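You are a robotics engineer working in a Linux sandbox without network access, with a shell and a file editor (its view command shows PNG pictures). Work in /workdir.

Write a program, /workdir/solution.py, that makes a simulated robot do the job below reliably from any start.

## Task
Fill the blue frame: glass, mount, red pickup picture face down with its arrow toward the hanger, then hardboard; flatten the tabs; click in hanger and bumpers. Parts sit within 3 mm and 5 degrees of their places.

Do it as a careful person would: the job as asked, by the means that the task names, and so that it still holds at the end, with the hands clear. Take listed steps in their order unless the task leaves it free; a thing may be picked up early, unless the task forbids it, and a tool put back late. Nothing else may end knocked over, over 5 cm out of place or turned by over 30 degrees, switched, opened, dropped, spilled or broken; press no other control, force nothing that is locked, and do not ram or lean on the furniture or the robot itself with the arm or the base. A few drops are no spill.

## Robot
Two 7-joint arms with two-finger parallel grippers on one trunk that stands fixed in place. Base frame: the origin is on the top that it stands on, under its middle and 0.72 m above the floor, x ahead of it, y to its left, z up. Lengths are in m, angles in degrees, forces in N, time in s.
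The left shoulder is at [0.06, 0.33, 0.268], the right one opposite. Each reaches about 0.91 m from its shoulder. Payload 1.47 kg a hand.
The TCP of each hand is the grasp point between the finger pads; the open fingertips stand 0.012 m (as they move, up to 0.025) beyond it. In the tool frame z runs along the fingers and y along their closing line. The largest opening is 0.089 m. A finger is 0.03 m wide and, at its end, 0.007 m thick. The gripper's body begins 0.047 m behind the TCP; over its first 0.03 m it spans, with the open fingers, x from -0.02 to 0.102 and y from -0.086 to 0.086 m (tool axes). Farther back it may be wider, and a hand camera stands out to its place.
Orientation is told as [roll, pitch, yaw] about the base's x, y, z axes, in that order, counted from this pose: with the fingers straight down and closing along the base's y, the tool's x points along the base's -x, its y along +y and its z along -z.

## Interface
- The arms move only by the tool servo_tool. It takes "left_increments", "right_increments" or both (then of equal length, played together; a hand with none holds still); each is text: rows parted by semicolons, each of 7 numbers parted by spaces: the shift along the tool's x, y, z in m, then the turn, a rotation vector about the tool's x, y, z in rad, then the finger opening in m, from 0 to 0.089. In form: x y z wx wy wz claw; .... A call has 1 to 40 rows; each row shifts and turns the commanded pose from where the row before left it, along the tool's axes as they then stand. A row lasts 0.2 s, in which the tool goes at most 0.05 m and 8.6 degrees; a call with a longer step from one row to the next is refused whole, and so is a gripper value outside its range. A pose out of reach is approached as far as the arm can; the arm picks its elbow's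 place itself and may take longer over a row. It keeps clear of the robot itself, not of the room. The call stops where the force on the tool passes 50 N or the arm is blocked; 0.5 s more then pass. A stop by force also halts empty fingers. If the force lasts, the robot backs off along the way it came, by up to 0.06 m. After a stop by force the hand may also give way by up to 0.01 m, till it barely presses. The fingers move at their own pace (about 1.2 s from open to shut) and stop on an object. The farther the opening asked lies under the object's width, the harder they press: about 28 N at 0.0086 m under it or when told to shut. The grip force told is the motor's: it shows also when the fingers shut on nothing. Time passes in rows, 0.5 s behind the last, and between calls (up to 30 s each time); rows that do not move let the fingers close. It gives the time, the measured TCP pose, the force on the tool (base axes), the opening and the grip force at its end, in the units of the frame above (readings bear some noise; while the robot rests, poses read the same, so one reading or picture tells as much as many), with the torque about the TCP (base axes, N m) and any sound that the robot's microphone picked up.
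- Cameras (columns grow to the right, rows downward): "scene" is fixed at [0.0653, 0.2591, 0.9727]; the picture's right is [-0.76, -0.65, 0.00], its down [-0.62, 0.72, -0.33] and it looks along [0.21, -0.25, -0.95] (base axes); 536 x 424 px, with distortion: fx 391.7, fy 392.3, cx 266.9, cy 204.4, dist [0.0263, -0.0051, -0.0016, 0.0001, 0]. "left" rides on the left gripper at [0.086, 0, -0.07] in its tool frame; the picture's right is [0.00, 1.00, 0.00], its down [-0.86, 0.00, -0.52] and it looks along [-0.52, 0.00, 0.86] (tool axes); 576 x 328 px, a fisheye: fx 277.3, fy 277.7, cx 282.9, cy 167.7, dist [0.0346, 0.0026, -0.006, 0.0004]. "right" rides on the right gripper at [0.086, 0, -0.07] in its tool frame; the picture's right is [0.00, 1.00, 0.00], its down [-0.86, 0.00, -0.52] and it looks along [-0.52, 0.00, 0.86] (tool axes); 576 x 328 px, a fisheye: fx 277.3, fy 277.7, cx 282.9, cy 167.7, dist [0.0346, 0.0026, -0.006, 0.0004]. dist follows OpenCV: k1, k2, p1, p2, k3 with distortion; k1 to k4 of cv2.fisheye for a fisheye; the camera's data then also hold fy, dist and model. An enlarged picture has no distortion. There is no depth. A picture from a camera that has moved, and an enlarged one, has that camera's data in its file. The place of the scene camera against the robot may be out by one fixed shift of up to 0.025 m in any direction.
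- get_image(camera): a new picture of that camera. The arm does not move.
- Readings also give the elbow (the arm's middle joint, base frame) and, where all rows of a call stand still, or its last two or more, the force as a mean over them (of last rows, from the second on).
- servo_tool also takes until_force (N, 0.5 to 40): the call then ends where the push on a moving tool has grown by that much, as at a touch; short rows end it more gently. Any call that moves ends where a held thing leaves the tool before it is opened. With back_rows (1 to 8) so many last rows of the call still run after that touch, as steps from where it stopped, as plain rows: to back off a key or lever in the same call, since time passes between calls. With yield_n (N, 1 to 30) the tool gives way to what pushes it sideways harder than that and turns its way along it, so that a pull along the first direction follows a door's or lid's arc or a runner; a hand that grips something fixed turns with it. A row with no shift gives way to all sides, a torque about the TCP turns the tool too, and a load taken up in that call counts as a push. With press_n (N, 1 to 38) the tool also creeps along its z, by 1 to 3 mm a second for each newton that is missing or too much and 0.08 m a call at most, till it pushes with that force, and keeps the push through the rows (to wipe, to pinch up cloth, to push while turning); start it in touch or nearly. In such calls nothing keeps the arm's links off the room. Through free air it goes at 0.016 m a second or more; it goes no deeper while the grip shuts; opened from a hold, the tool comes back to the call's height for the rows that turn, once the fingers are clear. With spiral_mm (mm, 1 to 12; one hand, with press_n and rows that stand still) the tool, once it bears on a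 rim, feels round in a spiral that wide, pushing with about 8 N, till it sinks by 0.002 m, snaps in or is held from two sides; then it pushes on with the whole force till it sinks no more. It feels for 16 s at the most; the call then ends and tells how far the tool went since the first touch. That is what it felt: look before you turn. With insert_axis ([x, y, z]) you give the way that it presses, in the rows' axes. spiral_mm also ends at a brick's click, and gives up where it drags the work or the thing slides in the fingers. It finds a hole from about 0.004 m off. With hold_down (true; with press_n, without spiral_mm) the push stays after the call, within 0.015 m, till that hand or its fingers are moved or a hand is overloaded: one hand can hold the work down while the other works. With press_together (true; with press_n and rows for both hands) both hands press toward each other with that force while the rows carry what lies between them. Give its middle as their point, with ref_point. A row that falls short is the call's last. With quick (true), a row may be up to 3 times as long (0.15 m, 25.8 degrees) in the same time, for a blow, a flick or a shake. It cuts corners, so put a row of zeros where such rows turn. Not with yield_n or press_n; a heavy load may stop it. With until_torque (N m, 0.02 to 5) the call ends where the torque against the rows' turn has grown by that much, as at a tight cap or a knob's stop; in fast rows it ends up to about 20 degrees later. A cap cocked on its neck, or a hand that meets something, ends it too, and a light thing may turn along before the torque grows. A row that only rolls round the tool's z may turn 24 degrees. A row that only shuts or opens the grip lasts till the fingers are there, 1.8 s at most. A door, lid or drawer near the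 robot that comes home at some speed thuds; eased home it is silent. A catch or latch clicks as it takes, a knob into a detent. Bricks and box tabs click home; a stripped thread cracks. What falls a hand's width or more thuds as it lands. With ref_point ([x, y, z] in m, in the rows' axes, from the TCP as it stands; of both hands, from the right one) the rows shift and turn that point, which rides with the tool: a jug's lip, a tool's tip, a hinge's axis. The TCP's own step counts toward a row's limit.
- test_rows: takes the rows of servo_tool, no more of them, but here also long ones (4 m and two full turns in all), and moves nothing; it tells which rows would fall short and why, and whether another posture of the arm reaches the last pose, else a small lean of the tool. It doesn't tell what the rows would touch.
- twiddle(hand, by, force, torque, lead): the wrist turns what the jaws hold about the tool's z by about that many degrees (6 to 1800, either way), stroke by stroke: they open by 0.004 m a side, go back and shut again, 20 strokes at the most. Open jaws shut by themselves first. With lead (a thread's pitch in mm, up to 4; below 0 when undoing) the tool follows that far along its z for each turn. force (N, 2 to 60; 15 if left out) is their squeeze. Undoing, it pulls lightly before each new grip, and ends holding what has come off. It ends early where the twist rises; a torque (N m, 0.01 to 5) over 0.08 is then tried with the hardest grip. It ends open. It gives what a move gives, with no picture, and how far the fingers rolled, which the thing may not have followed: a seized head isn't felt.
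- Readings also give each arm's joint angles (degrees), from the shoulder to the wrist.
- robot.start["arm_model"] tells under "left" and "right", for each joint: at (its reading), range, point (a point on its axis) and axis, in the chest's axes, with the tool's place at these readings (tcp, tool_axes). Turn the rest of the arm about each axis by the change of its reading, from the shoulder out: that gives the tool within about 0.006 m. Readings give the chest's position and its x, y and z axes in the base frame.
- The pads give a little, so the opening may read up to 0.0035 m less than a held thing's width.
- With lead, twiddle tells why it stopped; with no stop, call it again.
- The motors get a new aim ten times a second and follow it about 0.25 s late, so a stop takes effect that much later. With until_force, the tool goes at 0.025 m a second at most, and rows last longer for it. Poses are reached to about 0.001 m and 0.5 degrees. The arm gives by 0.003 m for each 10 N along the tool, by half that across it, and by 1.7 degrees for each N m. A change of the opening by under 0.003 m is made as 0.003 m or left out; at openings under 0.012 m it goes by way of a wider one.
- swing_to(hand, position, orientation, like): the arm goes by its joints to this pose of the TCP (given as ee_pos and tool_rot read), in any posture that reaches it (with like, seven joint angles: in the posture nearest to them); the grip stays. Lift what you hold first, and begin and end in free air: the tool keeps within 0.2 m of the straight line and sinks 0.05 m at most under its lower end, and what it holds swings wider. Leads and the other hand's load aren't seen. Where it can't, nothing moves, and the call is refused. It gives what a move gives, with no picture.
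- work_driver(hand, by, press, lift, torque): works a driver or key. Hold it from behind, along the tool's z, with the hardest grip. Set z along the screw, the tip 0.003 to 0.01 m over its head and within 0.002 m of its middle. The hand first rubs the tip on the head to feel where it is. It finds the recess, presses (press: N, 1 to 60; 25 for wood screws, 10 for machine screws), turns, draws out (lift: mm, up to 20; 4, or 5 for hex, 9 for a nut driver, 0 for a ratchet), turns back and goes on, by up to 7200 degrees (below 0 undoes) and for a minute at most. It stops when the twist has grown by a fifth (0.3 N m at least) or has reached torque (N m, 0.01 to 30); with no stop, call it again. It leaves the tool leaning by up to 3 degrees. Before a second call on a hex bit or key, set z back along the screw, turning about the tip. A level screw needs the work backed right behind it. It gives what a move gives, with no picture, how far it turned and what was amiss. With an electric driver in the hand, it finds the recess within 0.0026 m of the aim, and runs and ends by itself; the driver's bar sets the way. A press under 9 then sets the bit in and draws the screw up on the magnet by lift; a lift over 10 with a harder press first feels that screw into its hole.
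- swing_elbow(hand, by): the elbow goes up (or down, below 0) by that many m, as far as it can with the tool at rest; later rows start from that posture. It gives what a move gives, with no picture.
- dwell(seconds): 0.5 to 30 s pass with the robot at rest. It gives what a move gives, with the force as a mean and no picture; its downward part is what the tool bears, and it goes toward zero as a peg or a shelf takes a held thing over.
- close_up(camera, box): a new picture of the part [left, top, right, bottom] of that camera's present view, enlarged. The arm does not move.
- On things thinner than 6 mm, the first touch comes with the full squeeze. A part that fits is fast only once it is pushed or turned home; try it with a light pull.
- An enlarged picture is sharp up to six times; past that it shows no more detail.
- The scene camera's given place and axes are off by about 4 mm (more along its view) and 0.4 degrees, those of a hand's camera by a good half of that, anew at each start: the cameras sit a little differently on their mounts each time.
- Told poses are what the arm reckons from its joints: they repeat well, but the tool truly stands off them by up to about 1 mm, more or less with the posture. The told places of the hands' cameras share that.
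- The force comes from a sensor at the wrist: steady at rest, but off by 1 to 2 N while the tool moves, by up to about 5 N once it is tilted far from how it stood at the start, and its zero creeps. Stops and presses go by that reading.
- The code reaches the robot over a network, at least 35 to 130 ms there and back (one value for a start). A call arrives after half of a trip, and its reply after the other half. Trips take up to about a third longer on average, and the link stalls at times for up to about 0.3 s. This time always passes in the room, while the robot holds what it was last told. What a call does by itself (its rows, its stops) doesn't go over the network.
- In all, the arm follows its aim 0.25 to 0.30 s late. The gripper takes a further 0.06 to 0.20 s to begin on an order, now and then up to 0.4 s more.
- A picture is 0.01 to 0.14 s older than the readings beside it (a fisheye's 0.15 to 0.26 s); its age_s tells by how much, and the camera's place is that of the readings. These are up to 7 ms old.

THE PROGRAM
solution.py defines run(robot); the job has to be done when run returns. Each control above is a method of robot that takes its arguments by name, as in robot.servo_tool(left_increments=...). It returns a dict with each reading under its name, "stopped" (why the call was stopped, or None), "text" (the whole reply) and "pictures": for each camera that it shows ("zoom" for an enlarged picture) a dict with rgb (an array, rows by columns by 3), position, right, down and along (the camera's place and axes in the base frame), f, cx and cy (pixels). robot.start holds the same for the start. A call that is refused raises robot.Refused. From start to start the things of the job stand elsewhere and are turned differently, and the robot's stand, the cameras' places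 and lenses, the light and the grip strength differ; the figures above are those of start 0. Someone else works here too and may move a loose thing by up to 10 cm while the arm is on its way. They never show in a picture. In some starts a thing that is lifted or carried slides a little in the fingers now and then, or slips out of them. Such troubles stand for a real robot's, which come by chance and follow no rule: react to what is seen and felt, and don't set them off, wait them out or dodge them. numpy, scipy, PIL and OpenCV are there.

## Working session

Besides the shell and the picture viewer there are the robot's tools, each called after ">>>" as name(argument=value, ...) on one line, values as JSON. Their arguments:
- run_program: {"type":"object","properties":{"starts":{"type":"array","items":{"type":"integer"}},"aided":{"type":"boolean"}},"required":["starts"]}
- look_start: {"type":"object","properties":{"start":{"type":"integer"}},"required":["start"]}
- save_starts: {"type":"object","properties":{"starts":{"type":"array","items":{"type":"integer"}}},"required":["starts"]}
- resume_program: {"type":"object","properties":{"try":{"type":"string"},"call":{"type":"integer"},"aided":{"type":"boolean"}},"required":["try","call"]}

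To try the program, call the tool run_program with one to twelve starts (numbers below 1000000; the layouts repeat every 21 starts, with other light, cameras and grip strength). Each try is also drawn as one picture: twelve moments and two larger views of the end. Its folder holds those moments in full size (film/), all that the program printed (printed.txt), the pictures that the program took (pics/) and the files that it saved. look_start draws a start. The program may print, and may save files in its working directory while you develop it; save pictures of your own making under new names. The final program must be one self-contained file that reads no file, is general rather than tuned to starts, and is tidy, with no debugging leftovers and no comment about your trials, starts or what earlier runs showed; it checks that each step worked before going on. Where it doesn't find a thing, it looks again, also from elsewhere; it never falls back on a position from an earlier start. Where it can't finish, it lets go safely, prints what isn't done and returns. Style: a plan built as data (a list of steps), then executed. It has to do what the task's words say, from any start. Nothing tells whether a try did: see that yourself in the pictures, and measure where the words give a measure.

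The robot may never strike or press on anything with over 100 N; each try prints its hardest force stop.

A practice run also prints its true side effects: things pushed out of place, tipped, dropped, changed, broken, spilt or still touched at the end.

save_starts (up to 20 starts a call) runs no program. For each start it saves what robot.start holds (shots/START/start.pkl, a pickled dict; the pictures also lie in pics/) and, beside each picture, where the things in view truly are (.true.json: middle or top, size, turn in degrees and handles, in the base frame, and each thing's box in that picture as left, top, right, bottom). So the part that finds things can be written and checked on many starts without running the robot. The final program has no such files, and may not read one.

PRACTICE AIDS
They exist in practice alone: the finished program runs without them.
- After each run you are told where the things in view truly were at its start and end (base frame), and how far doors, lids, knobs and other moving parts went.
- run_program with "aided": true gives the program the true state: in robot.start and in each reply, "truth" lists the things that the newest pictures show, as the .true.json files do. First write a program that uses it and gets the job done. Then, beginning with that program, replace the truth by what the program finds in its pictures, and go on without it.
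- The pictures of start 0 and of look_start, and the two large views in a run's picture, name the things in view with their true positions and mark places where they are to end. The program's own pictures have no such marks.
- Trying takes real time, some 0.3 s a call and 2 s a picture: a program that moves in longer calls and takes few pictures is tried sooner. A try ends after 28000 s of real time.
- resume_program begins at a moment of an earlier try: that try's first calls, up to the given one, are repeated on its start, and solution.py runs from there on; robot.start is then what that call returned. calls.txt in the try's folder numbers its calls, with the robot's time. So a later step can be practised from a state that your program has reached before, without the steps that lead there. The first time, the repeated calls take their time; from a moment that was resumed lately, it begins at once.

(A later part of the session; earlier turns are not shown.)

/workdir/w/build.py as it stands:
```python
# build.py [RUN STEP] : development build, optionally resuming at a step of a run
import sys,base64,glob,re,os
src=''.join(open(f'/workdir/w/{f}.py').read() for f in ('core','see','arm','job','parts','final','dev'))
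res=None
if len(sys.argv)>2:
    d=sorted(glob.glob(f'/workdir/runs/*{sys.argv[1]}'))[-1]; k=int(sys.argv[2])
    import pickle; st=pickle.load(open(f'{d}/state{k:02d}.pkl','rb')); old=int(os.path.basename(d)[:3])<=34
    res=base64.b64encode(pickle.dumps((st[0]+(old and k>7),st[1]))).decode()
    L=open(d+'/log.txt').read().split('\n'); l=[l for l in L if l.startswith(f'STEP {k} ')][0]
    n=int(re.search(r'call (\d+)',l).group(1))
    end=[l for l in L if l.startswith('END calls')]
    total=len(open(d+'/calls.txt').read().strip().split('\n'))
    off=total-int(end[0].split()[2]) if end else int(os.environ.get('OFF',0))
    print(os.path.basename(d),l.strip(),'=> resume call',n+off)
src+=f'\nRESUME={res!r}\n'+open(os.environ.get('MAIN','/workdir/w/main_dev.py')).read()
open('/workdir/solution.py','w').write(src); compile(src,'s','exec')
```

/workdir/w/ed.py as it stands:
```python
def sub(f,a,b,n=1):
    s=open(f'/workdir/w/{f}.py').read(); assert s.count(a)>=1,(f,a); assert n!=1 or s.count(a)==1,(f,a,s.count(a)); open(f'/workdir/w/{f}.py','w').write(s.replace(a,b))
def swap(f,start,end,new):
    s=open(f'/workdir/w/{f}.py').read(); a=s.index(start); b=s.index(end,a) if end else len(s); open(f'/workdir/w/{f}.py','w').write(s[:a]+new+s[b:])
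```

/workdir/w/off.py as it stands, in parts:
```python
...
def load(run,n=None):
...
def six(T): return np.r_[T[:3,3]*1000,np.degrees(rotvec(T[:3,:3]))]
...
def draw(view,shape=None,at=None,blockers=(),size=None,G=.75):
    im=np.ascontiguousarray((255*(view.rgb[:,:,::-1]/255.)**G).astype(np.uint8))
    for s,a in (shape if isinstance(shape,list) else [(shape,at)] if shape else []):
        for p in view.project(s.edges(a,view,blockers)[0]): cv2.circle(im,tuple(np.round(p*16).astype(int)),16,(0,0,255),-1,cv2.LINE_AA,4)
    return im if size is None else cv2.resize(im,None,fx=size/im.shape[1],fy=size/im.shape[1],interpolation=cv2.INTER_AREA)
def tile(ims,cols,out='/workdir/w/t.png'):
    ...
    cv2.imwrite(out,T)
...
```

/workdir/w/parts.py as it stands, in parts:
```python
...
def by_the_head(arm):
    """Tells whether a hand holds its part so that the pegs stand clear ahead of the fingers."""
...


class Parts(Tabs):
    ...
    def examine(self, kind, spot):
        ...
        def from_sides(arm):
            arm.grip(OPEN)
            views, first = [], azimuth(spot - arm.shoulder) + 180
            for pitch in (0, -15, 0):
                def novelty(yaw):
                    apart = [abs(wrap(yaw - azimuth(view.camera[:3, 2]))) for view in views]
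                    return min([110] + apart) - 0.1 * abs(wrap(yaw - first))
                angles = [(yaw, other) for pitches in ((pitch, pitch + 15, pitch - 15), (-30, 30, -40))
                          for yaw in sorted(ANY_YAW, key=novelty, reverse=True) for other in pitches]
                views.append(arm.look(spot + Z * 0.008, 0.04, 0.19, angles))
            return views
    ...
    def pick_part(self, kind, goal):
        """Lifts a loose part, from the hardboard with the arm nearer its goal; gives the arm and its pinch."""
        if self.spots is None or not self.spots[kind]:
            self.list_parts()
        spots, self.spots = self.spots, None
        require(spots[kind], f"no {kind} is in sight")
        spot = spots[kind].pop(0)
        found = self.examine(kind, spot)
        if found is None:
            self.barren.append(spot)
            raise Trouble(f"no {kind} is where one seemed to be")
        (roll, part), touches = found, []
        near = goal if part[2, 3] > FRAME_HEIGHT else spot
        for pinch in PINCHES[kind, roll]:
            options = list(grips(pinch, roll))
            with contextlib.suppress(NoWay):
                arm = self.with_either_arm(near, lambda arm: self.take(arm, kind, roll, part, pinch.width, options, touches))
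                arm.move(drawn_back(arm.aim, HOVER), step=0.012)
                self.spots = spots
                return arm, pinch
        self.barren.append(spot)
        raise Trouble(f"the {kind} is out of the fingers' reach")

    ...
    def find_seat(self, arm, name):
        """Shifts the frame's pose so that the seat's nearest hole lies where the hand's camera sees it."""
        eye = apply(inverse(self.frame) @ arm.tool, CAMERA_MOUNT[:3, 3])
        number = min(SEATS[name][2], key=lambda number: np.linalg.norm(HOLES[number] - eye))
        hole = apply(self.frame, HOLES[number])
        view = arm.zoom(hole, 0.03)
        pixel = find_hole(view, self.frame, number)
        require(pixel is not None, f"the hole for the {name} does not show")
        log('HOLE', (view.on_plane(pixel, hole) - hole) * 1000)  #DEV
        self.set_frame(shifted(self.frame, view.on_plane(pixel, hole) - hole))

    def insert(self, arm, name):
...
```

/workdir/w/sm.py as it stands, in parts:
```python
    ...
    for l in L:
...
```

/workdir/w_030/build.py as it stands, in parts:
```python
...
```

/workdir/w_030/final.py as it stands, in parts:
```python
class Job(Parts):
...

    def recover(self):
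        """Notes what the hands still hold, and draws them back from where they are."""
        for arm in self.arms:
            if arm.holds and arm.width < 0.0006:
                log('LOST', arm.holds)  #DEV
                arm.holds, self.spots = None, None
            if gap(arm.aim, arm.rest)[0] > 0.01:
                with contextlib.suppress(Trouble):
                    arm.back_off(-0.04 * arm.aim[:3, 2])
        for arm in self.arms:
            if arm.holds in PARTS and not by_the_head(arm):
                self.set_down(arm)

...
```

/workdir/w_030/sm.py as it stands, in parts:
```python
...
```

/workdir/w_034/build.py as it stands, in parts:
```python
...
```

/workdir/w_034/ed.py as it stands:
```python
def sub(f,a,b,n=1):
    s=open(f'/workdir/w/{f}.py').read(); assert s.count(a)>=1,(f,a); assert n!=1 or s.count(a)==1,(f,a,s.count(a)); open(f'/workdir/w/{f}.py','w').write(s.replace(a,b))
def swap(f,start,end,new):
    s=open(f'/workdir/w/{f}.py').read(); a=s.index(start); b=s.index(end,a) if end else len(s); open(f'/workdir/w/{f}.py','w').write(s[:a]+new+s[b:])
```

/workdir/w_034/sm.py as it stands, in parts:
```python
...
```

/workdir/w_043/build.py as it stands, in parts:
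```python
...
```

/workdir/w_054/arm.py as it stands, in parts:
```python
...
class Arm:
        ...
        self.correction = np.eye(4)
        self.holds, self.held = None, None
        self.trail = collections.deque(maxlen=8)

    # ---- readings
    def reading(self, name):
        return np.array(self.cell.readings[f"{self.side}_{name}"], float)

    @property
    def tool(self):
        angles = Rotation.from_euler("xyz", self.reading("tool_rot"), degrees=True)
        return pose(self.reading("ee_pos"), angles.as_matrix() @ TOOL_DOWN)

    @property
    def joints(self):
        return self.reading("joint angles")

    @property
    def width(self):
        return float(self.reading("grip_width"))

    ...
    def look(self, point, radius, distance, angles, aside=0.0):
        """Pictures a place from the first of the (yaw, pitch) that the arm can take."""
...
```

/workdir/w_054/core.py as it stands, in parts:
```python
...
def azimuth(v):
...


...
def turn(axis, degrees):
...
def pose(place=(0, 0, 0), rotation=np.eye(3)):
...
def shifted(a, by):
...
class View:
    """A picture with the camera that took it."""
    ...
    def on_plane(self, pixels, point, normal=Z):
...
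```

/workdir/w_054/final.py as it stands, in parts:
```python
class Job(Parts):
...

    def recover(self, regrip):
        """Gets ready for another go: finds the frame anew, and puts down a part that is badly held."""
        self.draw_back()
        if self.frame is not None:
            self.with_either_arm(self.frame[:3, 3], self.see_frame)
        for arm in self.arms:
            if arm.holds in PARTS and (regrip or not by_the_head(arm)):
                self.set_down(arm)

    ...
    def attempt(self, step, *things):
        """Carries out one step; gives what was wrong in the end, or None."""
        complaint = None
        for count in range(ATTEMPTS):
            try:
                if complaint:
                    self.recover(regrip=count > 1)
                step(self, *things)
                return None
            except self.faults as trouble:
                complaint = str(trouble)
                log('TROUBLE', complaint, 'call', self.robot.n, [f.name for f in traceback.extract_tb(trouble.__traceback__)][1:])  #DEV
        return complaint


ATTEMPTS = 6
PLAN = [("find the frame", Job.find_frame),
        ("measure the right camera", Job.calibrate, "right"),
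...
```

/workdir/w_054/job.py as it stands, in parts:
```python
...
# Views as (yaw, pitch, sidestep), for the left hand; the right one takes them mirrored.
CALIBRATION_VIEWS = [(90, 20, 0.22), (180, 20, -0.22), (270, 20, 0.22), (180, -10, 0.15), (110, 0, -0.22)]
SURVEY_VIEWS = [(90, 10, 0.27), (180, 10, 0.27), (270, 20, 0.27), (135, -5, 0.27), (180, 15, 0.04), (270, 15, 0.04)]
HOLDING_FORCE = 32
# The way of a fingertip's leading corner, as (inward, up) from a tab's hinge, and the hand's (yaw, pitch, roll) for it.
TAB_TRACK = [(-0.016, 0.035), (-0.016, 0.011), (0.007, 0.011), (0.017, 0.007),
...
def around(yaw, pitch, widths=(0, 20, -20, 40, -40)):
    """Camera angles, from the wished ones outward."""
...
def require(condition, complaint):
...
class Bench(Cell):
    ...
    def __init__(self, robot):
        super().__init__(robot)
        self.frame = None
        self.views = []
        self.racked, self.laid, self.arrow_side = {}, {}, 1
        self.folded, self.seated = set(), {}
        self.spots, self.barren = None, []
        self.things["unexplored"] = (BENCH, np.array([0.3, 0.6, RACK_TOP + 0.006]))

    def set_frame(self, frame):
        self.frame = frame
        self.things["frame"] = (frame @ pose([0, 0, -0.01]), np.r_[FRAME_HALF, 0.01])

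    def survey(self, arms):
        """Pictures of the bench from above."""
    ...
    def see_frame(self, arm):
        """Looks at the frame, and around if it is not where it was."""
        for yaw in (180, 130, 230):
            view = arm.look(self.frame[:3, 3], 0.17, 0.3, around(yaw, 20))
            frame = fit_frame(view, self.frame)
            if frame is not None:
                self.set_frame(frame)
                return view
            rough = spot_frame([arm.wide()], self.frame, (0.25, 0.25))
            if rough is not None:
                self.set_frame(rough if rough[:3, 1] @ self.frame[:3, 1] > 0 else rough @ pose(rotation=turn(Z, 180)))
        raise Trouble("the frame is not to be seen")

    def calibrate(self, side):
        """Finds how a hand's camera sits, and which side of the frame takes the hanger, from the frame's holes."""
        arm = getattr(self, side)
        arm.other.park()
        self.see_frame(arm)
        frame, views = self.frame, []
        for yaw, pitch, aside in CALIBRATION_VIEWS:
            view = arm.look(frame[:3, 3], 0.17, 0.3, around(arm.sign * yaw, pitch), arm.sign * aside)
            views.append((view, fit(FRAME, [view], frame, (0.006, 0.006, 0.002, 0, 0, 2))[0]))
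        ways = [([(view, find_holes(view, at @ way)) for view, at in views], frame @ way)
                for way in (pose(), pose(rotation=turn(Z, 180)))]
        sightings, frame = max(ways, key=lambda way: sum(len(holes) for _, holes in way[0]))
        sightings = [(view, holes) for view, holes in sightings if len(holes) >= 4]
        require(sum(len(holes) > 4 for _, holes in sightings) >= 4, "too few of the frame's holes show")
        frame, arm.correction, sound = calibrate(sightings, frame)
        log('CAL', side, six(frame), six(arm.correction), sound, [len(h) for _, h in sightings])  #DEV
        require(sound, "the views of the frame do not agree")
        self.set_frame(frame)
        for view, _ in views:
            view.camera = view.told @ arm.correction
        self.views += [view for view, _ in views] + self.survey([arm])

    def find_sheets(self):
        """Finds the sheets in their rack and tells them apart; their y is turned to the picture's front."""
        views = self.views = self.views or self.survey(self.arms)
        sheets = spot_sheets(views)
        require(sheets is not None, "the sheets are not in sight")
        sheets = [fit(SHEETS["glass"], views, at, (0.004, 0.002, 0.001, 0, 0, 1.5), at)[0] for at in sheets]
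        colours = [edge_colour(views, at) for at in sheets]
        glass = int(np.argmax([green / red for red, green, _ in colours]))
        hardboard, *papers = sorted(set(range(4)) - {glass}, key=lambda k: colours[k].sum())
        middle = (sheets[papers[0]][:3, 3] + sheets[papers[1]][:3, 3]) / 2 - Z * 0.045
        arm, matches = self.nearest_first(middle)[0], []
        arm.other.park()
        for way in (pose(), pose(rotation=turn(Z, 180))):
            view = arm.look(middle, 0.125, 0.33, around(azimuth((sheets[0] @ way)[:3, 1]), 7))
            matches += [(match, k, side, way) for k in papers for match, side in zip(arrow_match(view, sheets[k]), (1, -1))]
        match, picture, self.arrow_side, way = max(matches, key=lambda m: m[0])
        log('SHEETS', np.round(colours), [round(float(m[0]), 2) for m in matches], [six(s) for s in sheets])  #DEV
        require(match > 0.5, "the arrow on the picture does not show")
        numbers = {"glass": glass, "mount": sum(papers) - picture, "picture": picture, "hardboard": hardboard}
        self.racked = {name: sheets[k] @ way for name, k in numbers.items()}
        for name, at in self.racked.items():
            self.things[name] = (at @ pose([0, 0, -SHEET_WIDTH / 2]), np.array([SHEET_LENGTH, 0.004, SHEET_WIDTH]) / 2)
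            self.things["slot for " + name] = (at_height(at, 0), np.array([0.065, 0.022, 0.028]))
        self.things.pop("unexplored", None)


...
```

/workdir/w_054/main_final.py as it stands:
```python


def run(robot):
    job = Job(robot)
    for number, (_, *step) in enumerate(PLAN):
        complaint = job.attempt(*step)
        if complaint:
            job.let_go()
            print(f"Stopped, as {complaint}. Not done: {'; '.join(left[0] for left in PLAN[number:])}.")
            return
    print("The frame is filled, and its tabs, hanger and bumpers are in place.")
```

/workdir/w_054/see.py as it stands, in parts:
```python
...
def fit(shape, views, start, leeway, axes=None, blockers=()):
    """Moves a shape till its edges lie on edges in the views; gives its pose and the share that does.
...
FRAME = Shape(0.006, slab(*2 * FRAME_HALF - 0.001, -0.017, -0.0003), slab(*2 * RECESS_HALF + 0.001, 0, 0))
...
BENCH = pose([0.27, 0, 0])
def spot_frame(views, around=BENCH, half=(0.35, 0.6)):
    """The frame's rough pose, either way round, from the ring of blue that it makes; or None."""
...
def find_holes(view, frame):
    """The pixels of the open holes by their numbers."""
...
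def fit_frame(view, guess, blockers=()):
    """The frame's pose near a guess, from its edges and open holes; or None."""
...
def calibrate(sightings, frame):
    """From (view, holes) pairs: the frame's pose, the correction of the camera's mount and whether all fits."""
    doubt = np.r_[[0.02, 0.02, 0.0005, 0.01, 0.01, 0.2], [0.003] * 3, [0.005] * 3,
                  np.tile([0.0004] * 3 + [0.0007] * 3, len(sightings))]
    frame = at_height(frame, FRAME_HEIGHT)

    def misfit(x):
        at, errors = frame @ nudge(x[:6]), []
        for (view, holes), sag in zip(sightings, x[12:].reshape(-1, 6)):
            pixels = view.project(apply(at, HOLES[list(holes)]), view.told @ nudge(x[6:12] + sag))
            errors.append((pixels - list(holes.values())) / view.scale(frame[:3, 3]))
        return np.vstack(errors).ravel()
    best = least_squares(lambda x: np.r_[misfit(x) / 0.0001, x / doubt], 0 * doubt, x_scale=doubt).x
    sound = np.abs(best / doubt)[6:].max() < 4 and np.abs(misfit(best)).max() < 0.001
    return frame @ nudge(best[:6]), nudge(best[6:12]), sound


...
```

```bash
cd /workdir && python - <<'E'
exec(open('w/ed.py').read())
sub('job','''CALIBRATION_VIEWS = [(90, 20, 0.22), (180, 20, -0.22), (270, 20, 0.22), (180, -10, 0.15), (110, 0, -0.22)]
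''','''CALIBRATION_VIEWS = [(90, 20, 0.22), (135, 20, 0.1), (180, 20, -0.22), (225, 20, -0.1), (270, 20, 0.22),
                     (180, -10, 0.15), (110, 0, -0.22)]
''')
sub('job','''HOLDING_FORCE = 32
''','''# How far the views are turned from their usual sides at each go at a step, since the light may hide a thing.
DETOURS = (0, 30, -30, 60, -60, 15)
HOLDING_FORCE = 32
''')
sub('job','''        self.frame = None
        self.views = []
''','''        self.frame = None
        self.views, self.retries = [], 0
''')
sub('job','''    def set_frame(self, frame):''','''    @property
    def detour(self):
        return DETOURS[self.retries]

    def set_frame(self, frame):''')
sub('job','''            with contextlib.suppress(NoWay):
                views.append(arm.look(BENCH[:3, 3] + Y * arm.sign * aside, 0.25, 0.42, around(arm.sign * yaw, pitch)))
''','''            angles = around(arm.sign * yaw + self.detour / 2, pitch)
            with contextlib.suppress(NoWay):
                views.append(arm.look(BENCH[:3, 3] + Y * arm.sign * aside, 0.25, 0.42, angles))
''')
sub('job',"0.17, 0.3, around(yaw, 20))","0.17, 0.3, around(yaw + self.detour, 20))")
sub('job','''            view = arm.look(frame[:3, 3], 0.17, 0.3, around(arm.sign * yaw, pitch), arm.sign * aside)
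            views.append((view, fit(FRAME, [view], frame, (0.006, 0.006, 0.002, 0, 0, 2))[0]))
''','''            with contextlib.suppress(NoWay):
                view = arm.look(frame[:3, 3], 0.17, 0.3, around(arm.sign * yaw + self.detour, pitch), arm.sign * aside)
                views.append((view, fit(FRAME, [view], frame, (0.006, 0.006, 0.002, 0, 0, 2))[0]))
''')
sub('job',"        views = self.views = self.views or self.survey(self.arms)\n","        views = self.views = self.survey(self.arms) if self.retries else self.views\n")
sub('job',"key=lambda k: colours[k].sum())","key=lambda k: colours[k][2])")
sub('job',"around(azimuth((sheets[0] @ way)[:3, 1]), 7))","around(azimuth((sheets[0] @ way)[:3, 1]) + self.detour / 3, 7))")
sub('parts',"azimuth(spot - arm.shoulder) + 180\n","azimuth(spot - arm.shoulder) + 180 + self.detour\n")
sub('parts','''        """Shifts the frame's pose so that the seat's nearest hole lies where the hand's camera sees it."""''',
'''        """Shifts the frame's pose so that the seat's nearest hole lies where the hand's camera sees it.

        At a later go the frame has just been found anew, so a hole that the light hides can be felt for."""''')
sub('parts','''        require(pixel is not None, f"the hole for the {name} does not show")
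        log('HOLE', (view.on_plane(pixel, hole) - hole) * 1000)  #DEV
        self.set_frame(shifted(self.frame, view.on_plane(pixel, hole) - hole))
''','''        require(pixel is not None or self.retries, f"the hole for the {name} does not show")
        log('HOLE', pixel is not None and (view.on_plane(pixel, hole) - hole) * 1000)  #DEV
        if pixel is not None:
            self.set_frame(shifted(self.frame, view.on_plane(pixel, hole) - hole))
''')
sub('final','''        for count in range(ATTEMPTS):
            try:
                if complaint:
                    self.recover(regrip=count > 1)
''','''        for count in range(len(DETOURS)):
            self.retries = count
            try:
                if complaint:
                    self.recover()
''')
sub('final',"def recover(self, regrip):","def recover(self):")
sub('final',"(regrip or not by_the_head(arm))","(self.retries > 1 or not by_the_head(arm))")
sub('final',"ATTEMPTS = 6\n","")
E
grep -n ATTEMPTS w/{final,main_final,job,parts,main_dev}.py; python w/make.py; python w/build.py; grep -l '^SHEETS \[\[ 98' runs/04[67]*/log.txt; grep -h -A3 '^SHEETS \[\[ 98' runs/04[67]*/log.txt
```

```text
1817 lines, longest 125 over 130: 0
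runs/046_start139/log.txt
SHEETS [[ 98.  96.  98.]
 [178. 168. 152.]
 [112. 131. 118.]
 [ 94.  81.  63.]] [0.11, 0.19, 0.02, 0.1, 0.81, 0.49, 0.18, 0.21] [array([253.69, 284.13, 133.64,   0.  ,   0.  ,  91.06]), array([293.31, 284.61, 134.04,   0.  ,   0.  ,  90.01]), array([331.23, 284.95, 134.2 ,   0.  ,   0.  ,  89.98]), array([217.33, 284.38, 134.36,   0.  ,   0.  ,  90.  ])]
```

>>> run_program(starts=[224], aided=true)

```text
start 224: the program ran to its end; ended at 211 s after 122 calls; force stops 0; side effects: none; picture: runs/055_start224/film.png
truly, at the start (base frame, m): blue frame middle [0.229, 0.003, 0.011], turned 96.0 degrees; glass pane middle [0.332, 0.285, 0.069], turned 90.0 degrees; window mount middle [0.294, 0.285, 0.069], turned 90.0 degrees; red pickup picture middle [0.256, 0.285, 0.069], turned 90.0 degrees; small hardboard back middle [0.218, 0.285, 0.069], turned 90.0 degrees; wall bumper middle [0.322, -0.144, 0.008], turned 71.0 degrees; wall bumper middle [0.37, -0.3, 0.008], turned -80.0 degrees; wall bumper middle [0.147, -0.204, 0.008], turned -91.0 degrees; wall bumper middle [0.238, -0.314, 0.008], turned -70.0 degrees; brass hanger middle [0.39, -0.173, 0.006], turned 73.0 degrees; left steel tab middle [0.239, -0.09, 0.026], turned to 100.0 degrees (shut 0.0, open 100.0); right steel tab middle [0.218, 0.095, 0.026], turned to 100.0 degrees (shut 0.0, open 100.0); far left steel tab middle [0.167, -0.055, 0.026], turned to 100.0 degrees (shut 0.0, open 100.0); far right steel tab middle [0.156, 0.045, 0.026], turned to 100.0 degrees (shut 0.0, open 100.0)
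truly, at the end (base frame, m): blue frame middle [0.229, 0.003, 0.011], turned 96.0 degrees; glass pane middle [0.332, 0.285, 0.069], turned 90.0 degrees; window mount middle [0.294, 0.285, 0.069], turned 90.0 degrees; red pickup picture middle [0.256, 0.285, 0.069], turned 90.0 degrees; small hardboard back middle [0.218, 0.285, 0.069], turned 90.0 degrees; wall bumper middle [0.322, -0.144, 0.008], turned 71.0 degrees; wall bumper middle [0.37, -0.3, 0.008], turned -80.0 degrees; wall bumper middle [0.147, -0.204, 0.008], turned -91.0 degrees; wall bumper middle [0.238, -0.314, 0.008], turned -70.0 degrees; brass hanger middle [0.39, -0.173, 0.006], turned 73.0 degrees; scrap tray middle [0.29, -0.5, 0.013], turned 90.0 degrees
truly, parts that move: left steel tab turns from 0 (shut) to 100 (open) degrees: 100 at the start, 100 to 100 on the way, 100 at the end; right steel tab turns from 0 (shut) to 100 (open) degrees: 100 at the start, 100 to 100 on the way, 100 at the end; far left steel tab turns from 0 (shut) to 100 (open) degrees: 100 at the start, 100 to 100 on the way, 100 at the end; far right steel tab turns from 0 (shut) to 100 (open) degrees: 100 at the start, 100 to 100 on the way, 100 at the end; near right steel tab turns from 0 (shut) to 100 (open) degrees: 100 at the start, 100 to 100 on the way, 100 at the end; near left steel tab turns from 0 (shut) to 100 (open) degrees: 100 at the start, 100 to 100 on the way, 100 at the end
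FAILED measure the right camera too few of the frame's holes show
```

```bash
cd /workdir && grep -E 'TROUBLE|pic' runs/055_start224/log.txt | cut -c1-120 | head -30; cat > w/a15.py <<'E'
import os; os.environ['MORE']='job'
exec(open('/workdir/w/off.py').read())
P=load('055_start224'); V=[View(d['pic']) for d in P]
fr=spot_frame([V[0]]); print(six(fr))
f2=fit_frame(V[1],fr); print(f2 is not None and six(f2), fit(FRAME,[V[1]],fr,(0.006,0.006,0,0,0,2))[1]); I=[draw(V[1],FRAME,f2,size=420)]
for v in V[2:9]:
    at,sh=fit(FRAME,[v],f2,(0.006,0.006,0.002,0,0,2)); print(six(at),round(sh,2),[list(find_holes(v,at@w)) for w in(pose(),pose(rotation=turn(Z,180)))]); I.append(draw(v,FRAME,at,size=420))
tile(I[:3],3)
E
python w/a15.py
```

```text
#3 pic scene  find the frame
#5 pic right [139, 0, 426, 286] measure the right camera
#7 pic right [83, 0, 363, 280] measure the right camera
#9 pic right [113, 0, 398, 285] measure the right camera
#11 pic right [204, 0, 484, 280] measure the right camera
#13 pic right [168, 0, 453, 285] measure the right camera
#15 pic right [83, 0, 363, 280] measure the right camera
#17 pic right [99, 0, 383, 283] measure the right camera
#19 pic right [203, 0, 483, 280] measure the right camera
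TROUBLE too few of the frame's holes show call 19 ['calibrate', 'require']
#22 pic left [140, 0, 426, 286] measure the right camera
#25 pic right [140, 0, 426, 286] measure the right camera
#27 pic right [82, 0, 362, 281] measure the right camera
#29 pic right [112, 0, 397, 285] measure the right camera
#31 pic right [203, 0, 483, 280] measure the right camera
#33 pic right [168, 0, 453, 285] measure the right camera
#35 pic right [83, 0, 363, 280] measure the right camera
#37 pic right [99, 0, 382, 283] measure the right camera
#39 pic right [203, 0, 483, 280] measure the right camera
TROUBLE too few of the frame's holes show call 39 ['calibrate', 'require']
#42 pic left [140, 0, 426, 287] measure the right camera
#45 pic right [140, 0, 426, 286] measure the right camera
#47 pic right [81, 0, 362, 281] measure the right camera
#49 pic right [113, 0, 397, 284] measure the right camera
#51 pic right [202, 0, 482, 280] measure the right camera
#53 pic right [168, 0, 453, 284] measure the right camera
#55 pic right [83, 0, 364, 280] measure the right camera
#57 pic right [101, 0, 384, 283] measure the right camera
#59 pic right [203, 0, 483, 280] measure the right camera
TROUBLE too few of the frame's holes show call 59 ['calibrate', 'require']
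[218.   2.  20.   0.   0.  96.]
[225.74   5.35  20.     0.     0.    96.37] 0.6111781610361012
[228.59   4.29  19.35   0.     0.    96.42] 0.62 [[2], [0, 4, 5]]
[226.65   4.57  21.81   0.     0.    96.39] 0.64 [[2], [0, 4, 5]]
[225.64   3.92  22.39   0.     0.    96.47] 0.59 [[2, 3], [0, 1, 4, 5]]
[226.14   7.52  21.76   0.     0.    96.49] 0.64 [[2], [0, 4, 5]]
[223.71   5.87  22.23   0.     0.    96.49] 0.67 [[1, 2], [0, 3, 4, 5]]
[226.34   3.43  20.7    0.     0.    96.34] 0.67 [[1, 2], [0, 3, 4, 5]]
[223.62  -1.12  24.87   0.     0.    96.27] 0.7 [[3], [1, 4, 5]]
```

View /workdir/w/t.png

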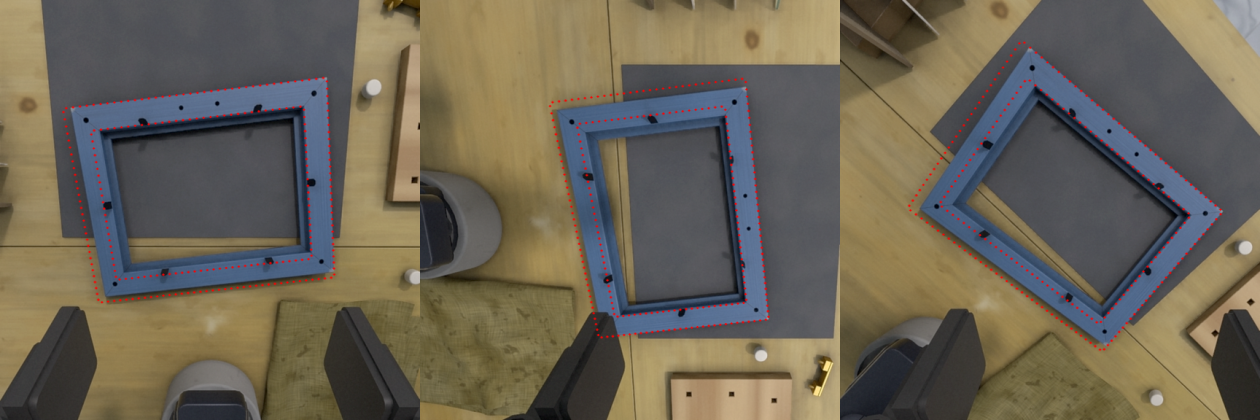

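```bash
cd /workdir && python - <<'E'
import glob,re,numpy as np
np.set_printoptions(precision=2,suppress=True,linewidth=200)
C={}
for f in glob.glob('runs/0[3-5]*/log.txt'):
    for l in open(f):
        if l.startswith('CAL') and 'True' in l:
            m=re.findall(r'\[([^]]*)\]',l); C[f.split('start')[1],l.split()[1]]=np.array(m[1].split(),float)
A=np.array(list(C.values())); print(len(A),A.mean(0),A.std(0),A.min(0),A.max(0)); print(np.sort(A[:,2]))
E
cat >> w/a15.py <<'E'
print('wide leeway'); S=[]
for v in V[2:9]:
    at,sh=fit(FRAME,[v],f2,(0.006,0.006,0.007,0,0,2)); w=pose(rotation=turn(Z,180)); h=find_holes(v,at@w); S.append((v,h)); print(six(at),round(sh,2),list(h))
fr,c,ok=calibrate([s for s in S if len(s[1])>3],f2@w); print(six(fr),six(c),ok)
E
python w/a15.py | tail -9
```

```text
136 [ 0.44 -0.1   0.67  0.02 -0.    0.05] [1.7  1.52 2.76 0.13 0.12 0.13] [-4.09 -3.41 -5.6  -0.24 -0.32 -0.31] [4.39 3.86 6.83 0.38 0.32 0.36]
[-5.6  -5.23 -5.02 -4.7  -4.64 -4.59 -4.17 -3.82 -3.66 -3.45 -3.29 -3.22 -3.2  -3.12 -3.01 -2.91 -2.83 -2.81 -2.73 -2.57 -2.41 -2.35 -2.32 -2.32 -2.1  -1.89 -1.88 -1.88 -1.75 -1.65 -1.54 -1.07 -1.04
 -1.02 -1.   -1.   -0.9  -0.81 -0.78 -0.7  -0.62 -0.61 -0.6  -0.53 -0.52 -0.51 -0.47 -0.41 -0.41 -0.38 -0.34 -0.31 -0.25 -0.24 -0.21 -0.21 -0.08 -0.08 -0.    0.05  0.06  0.16  0.27  0.28  0.39  0.41
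  0.48  0.54  0.56  0.62  0.67  0.74  0.74  0.85  0.9   0.95  1.04  1.28  1.3   1.3   1.48  1.55  1.59  1.67  1.83  1.85  2.07  2.07  2.08  2.16  2.16  2.18  2.23  2.26  2.32  2.32  2.32  2.34  2.48
  2.5   2.5   2.52  2.54  2.79  2.81  2.99  3.02  3.04  3.18  3.25  3.27  3.53  3.72  3.82  3.85  3.85  3.92  3.93  3.95  4.    4.26  4.35  4.37  4.41  4.54  4.68  4.68  4.79  4.94  4.98  4.98  5.69
  5.86  5.9   5.92  6.83]
wide leeway
[228.5    4.29  18.69   0.     0.    96.36] 0.62 [0, 4, 5]
[226.7    4.58  22.39   0.     0.    96.35] 0.64 [0, 4, 5]
[228.56   2.69  10.93   0.     0.    96.47] 0.69 [0, 1, 2, 3, 4, 5]
[228.6    3.49  10.42   0.     0.    96.51] 0.68 [0, 1, 2, 3, 4, 5]
[223.51   5.74  22.1    0.     0.    96.5 ] 0.67 [0, 3, 4, 5]
[226.37   3.57  20.79   0.     0.    96.34] 0.67 [0, 3, 4, 5]
[223.6   -1.23  25.53   0.     0.    96.33] 0.71 [1, 5]
[229.76   2.31  19.61   0.01  -0.33 -83.48] [ -0.96   0.26 -10.31  -0.05   0.15   0.02] True
```

```bash
cd /workdir && python - <<'E'
exec(open('w/ed.py').read())
sub('job','''                views.append((view, fit(FRAME, [view], frame, (0.006, 0.006, 0.002, 0, 0, 2))[0]))
        ways = [([(view, find_holes(view, at @ way)) for view, at in views], frame @ way)
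                for way in (pose(), pose(rotation=turn(Z, 180)))]
''','''                starts = [shifted(frame, view.camera[:3, 2] * depth) for depth in (0, 0.008, -0.008)]
                views.append((view, [fit(FRAME, [view], start, (0.006, 0.006, 0.002, 0, 0, 2))[0] for start in starts]))
        ways = [([(view, max((find_holes(view, at @ way) for at in fits), key=len)) for view, fits in views], frame @ way)
                for way in (pose(), pose(rotation=turn(Z, 180)))]
''')
sub('see',"[0.003] * 3, [0.005] * 3,","[0.003, 0.003, 0.004], [0.005] * 3,")
E
cat >> w/a15.py <<'E'
print('multi'); S=[]; t0=time.process_time()
for v in V[2:9]:
    F=[fit(FRAME,[v],shifted(f2,v.camera[:3,2]*d),(0.006,0.006,0.002,0,0,2)) for d in (0,.008,-.008)]; H=[find_holes(v,at@w) for at,_ in F]; S.append((v,max(H,key=len))); print([(round(f[1],2),len(h)) for f,h in zip(F,H)])
fr,c,ok=calibrate([s for s in S if len(s[1])>3],f2@w); print(six(fr),six(c),ok,time.process_time()-t0)
E
python w/a15.py | tail -9; python w/make.py; python w/build.py
```

```text
multi
[(np.float64(0.62), 3), (np.float64(0.63), 5), (np.float64(0.57), 2)]
[(np.float64(0.64), 3), (np.float64(0.67), 6), (np.float64(0.64), 3)]
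[(np.float64(0.59), 4), (np.float64(0.69), 6), (np.float64(0.65), 3)]
[(np.float64(0.64), 3), (np.float64(0.67), 6), (np.float64(0.64), 3)]
[(np.float64(0.67), 4), (np.float64(0.7), 6), (np.float64(0.67), 3)]
[(np.float64(0.67), 4), (np.float64(0.67), 6), (np.float64(0.65), 2)]
[(np.float64(0.7), 3), (np.float64(0.71), 6), (np.float64(0.7), 2)]
[229.81   2.22  19.7   -0.01  -0.31 -83.4 ] [ -0.83  -0.   -10.58  -0.1    0.17  -0.11] True 1.8944229690000003
1818 lines, longest 125 over 130: 0
```

>>> run_program(starts=[224,221], aided=true)

```text
start 224: the program ran to its end; ended at 890 s after 583 calls; force stops 0; side effects: none; picture: runs/056_start224/film.png
truly, at the start (base frame, m): blue frame middle [0.229, 0.003, 0.011], turned 96.0 degrees; glass pane middle [0.332, 0.285, 0.069], turned 90.0 degrees; window mount middle [0.294, 0.285, 0.069], turned 90.0 degrees; red pickup picture middle [0.256, 0.285, 0.069], turned 90.0 degrees; small hardboard back middle [0.218, 0.285, 0.069], turned 90.0 degrees; wall bumper middle [0.322, -0.144, 0.008], turned 71.0 degrees; wall bumper middle [0.37, -0.3, 0.008], turned -80.0 degrees; wall bumper middle [0.147, -0.204, 0.008], turned -91.0 degrees; wall bumper middle [0.238, -0.314, 0.008], turned -70.0 degrees; brass hanger middle [0.39, -0.173, 0.006], turned 73.0 degrees; left steel tab middle [0.239, -0.09, 0.026], turned to 100.0 degrees (shut 0.0, open 100.0); right steel tab middle [0.218, 0.095, 0.026], turned to 100.0 degrees (shut 0.0, open 100.0); far left steel tab middle [0.167, -0.055, 0.026], turned to 100.0 degrees (shut 0.0, open 100.0); far right steel tab middle [0.156, 0.045, 0.026], turned to 100.0 degrees (shut 0.0, open 100.0)
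truly, at the end (base frame, m): blue frame middle [0.23, 0.003, 0.011], turned 96.0 degrees; glass pane middle [0.23, 0.004, 0.011], turned 97.0 degrees; window mount middle [0.229, 0.003, 0.013], turned 96.0 degrees; red pickup picture middle [0.229, 0.002, 0.014], turned 96.0 degrees; small hardboard back middle [0.229, 0.004, 0.016], turned 97.0 degrees; wall bumper middle [0.143, 0.095, 0.022], turned 78.0 degrees; wall bumper middle [0.166, -0.106, 0.022], turned -73.0 degrees; wall bumper middle [0.317, -0.089, 0.022], turned -80.0 degrees; wall bumper middle [0.294, 0.112, 0.022], turned -63.0 degrees; brass hanger middle [0.307, 0.012, 0.022], turned 97.0 degrees; scrap tray middle [0.29, -0.5, 0.013], turned 90.0 degrees
truly, parts that move: left steel tab turns from 0 (shut) to 100 (open) degrees: 100 at the start, -0 to 100 on the way, -0 at the end; right steel tab turns from 0 (shut) to 100 (open) degrees: 100 at the start, -0 to 100 on the way, -0 at the end; far left steel tab turns from 0 (shut) to 100 (open) degrees: 100 at the start, -0 to 100 on the way, -0 at the end; far right steel tab turns from 0 (shut) to 100 (open) degrees: 100 at the start, -0 to 100 on the way, -0 at the end; near right steel tab turns from 0 (shut) to 100 (open) degrees: 100 at the start, -0 to 100 on the way, -0 at the end; near left steel tab turns from 0 (shut) to 100 (open) degrees: 100 at the start, -0 to 100 on the way, -0 at the end

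start 221: the program ran to its end; ended at 860 s after 583 calls; force stops 0; side effects: none; picture: runs/056_start221/film.png
truly, at the start (base frame, m): blue frame middle [0.333, -0.037, 0.011], turned -89.0 degrees; glass pane middle [0.332, 0.285, 0.069], turned 90.0 degrees; window mount middle [0.294, 0.285, 0.069], turned 90.0 degrees; red pickup picture middle [0.256, 0.285, 0.069], turned 90.0 degrees; small hardboard back middle [0.218, 0.285, 0.069], turned 90.0 degrees; wall bumper middle [0.42, -0.268, 0.008], turned 75.0 degrees; wall bumper middle [0.215, -0.082, 0.01], turned -76.0 degrees; wall bumper middle [0.35, -0.324, 0.008], turned 151.0 degrees; wall bumper middle [0.209, 0.09, 0.01], turned 50.0 degrees; brass hanger middle [0.255, -0.25, 0.016], turned 139.0 degrees; left steel tab middle [0.332, 0.056, 0.027], turned to 100.0 degrees (shut 0.0, open 100.0); right steel tab middle [0.334, -0.13, 0.025], turned to 100.0 degrees (shut 0.0, open 100.0); near left steel tab middle [0.265, 0.012, 0.027], turned to 100.0 degrees (shut 0.0, open 100.0); near right steel tab middle [0.266, -0.088, 0.026], turned to 100.0 degrees (shut 0.0, open 100.0)
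truly, at the end (base frame, m): blue frame middle [0.344, -0.036, 0.011], turned -89.0 degrees; glass pane middle [0.345, -0.035, 0.011], turned -89.0 degrees; window mount middle [0.343, -0.036, 0.013], turned -89.0 degrees; red pickup picture middle [0.343, -0.038, 0.014], turned -89.0 degrees; small hardboard back middle [0.343, -0.038, 0.016], turned -89.0 degrees; wall bumper middle [0.422, -0.136, 0.02], turned 91.0 degrees; wall bumper middle [0.27, -0.139, 0.022], turned -75.0 degrees; wall bumper middle [0.266, 0.063, 0.023], turned 150.0 degrees; wall bumper middle [0.418, 0.066, 0.021], turned 51.0 degrees; brass hanger middle [0.267, -0.038, 0.022], turned 91.0 degrees; scrap tray middle [0.29, -0.5, 0.013], turned 90.0 degrees; right steel tab middle [0.346, -0.121, 0.018], turned to -0.0 degrees (shut 0.0, open 100.0); far right steel tab middle [0.404, -0.086, 0.018], turned to -0.0 degrees (shut 0.0, open 100.0); near right steel tab middle [0.286, -0.088, 0.019], turned to -0.0 degrees (shut 0.0, open 100.0)
truly, parts that move: left steel tab turns from 0 (shut) to 100 (open) degrees: 100 at the start, 0 to 100 on the way, -0 at the end; right steel tab turns from 0 (shut) to 100 (open) degrees: 100 at the start, -0 to 100 on the way, -0 at the end; near left steel tab turns from 0 (shut) to 100 (open) degrees: 100 at the start, -0 to 100 on the way, -0 at the end; near right steel tab turns from 0 (shut) to 100 (open) degrees: 100 at the start, -0 to 100 on the way, -0 at the end; far right steel tab turns from 0 (shut) to 100 (open) degrees: 100 at the start, -0 to 100 on the way, -0 at the end; far left steel tab turns from 0 (shut) to 100 (open) degrees: 100 at the start, -0 to 100 on the way, -0 at the end
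```

```bash
cd /workdir && python w/sm.py 056; grep -E '^CAL' runs/056_*/log.txt | cut -c1-230; awk '/^STEP 10/,/^STEP 11/' runs/056_start221/log.txt | grep -E "TAB|TRUE blue|hold_down" | cut -c1-150; grep -E '^INHAND' runs/056_start221/log.txt
```

```text
056_start221 reached 16 {'p12': 2}
056_start224 reached 16 {}
runs/056_start221/log.txt:CAL right [334.13 -36.98  20.13   0.66   0.02  90.84] [-1.31 -0.5  -2.41 -0.08 -0.01  0.34] True [5, 6, 6, 6, 5, 6, 6]
runs/056_start221/log.txt:CAL left [334.04 -36.76  20.15   0.73   0.02  90.78] [ 1.    0.62 -1.05 -0.02 -0.15 -0.  ] True [5, 6, 6, 6, 5, 6, 6]
runs/056_start224/log.txt:CAL right [229.7    2.16  19.66  -0.03  -0.29 -83.39] [ -0.82   0.08 -10.54  -0.09   0.18  -0.12] True [5, 6, 6, 6, 5, 6, 6]
runs/056_start224/log.txt:CAL left [229.73   2.35  20.2    0.04  -0.11 -83.51] [ 4.14 -1.97  3.1  -0.3  -0.08  0.01] True [5, 6, 6, 6, 6, 6]
TABS [0, 0, 0, 0, 0, 0] [335.03 -37.16  20.15   0.73   0.02  90.93]
#217 365 se r [336.5 -99.7  40.1] [ -21    0 -180] F [-1.4 -1.1 30.9] w 0.0 q [ 39   0   0 157  59  19 -18] {'press_n': 32, 'insert_axis': [0.00174532
TAB 0 (0, 0, 0) 30 -0.7 [ 0.4 -1.3 31.9]
TAB 4 (0, 0, 0) 30 -0.9 [ 0.1 -1.4 32.1]
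TAB 5 (0, 0, 0) 30 -0.7 [ 1.1 -1.9 31.8]
TABS [1, 0, 0, 0, 1, 1] [338.23 -38.03  20.15   0.73   0.02  90.84]
#298 470 se l [339.1  25.2  39.7] [ 21   0 180] F [-1.7  0.6 30.2] w 0.0 q [ 42   7   6 148  58  15  -8] {'press_n': 32, 'insert_axis': [0.00174532836
TAB 2 (0, 0, 0) 30 0.9 [-0.5  2.2 32.5]
TAB 1 (0, 0, 0) 30 0.2 [ 0.2  2.  32. ]
TAB 3 (0, 0, 0) 30 1.1 [ 0.3  1.1 31.1]
TAB 3 (0, 0, 0) 42 0.9 [ 1.4  1.9 31.2]
TABS [1, 1, 1, 1, 1, 1] [341.65 -38.13  20.14   0.73   0.02  91.23]
   TRUE blue frame [0.34, -0.038, 0.011] -89.0 1 [0.0, 0.022] 
INHAND glass 0.74 [-3.37 -0.1   0.43 -0.    0.2  -0.09] [-2.68  0.05  0.02 -0.   -0.   -0.02]
INHAND mount 0.92 [-1.09 -1.73  0.6   0.    0.15 -0.  ] [ 1.89 -1.05 -0.01  0.    0.    0.25]
INHAND picture 0.91 [-1.44 -1.11  0.8  -0.    0.1   0.  ] [ 0.11 -0.1  -0.   -0.   -0.   -0.09]
INHAND hardboard 0.81 [ 0.08 -0.27 -0.46 -0.    0.08 -0.09] [-0.27 -0.12  0.    0.    0.    0.16]
```

```bash
cd /workdir && python w/make.py && mkdir -p w_057 && cp w/{head.txt,core.py,see.py,arm.py,job.py,parts.py,final.py,main_final.py} solution.py w_057/ && df -h /workdir | tail -1
```

```text
1818 lines, longest 125 over 130: 0
/dev/vda        252G  9.5G   72G  12% /
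```

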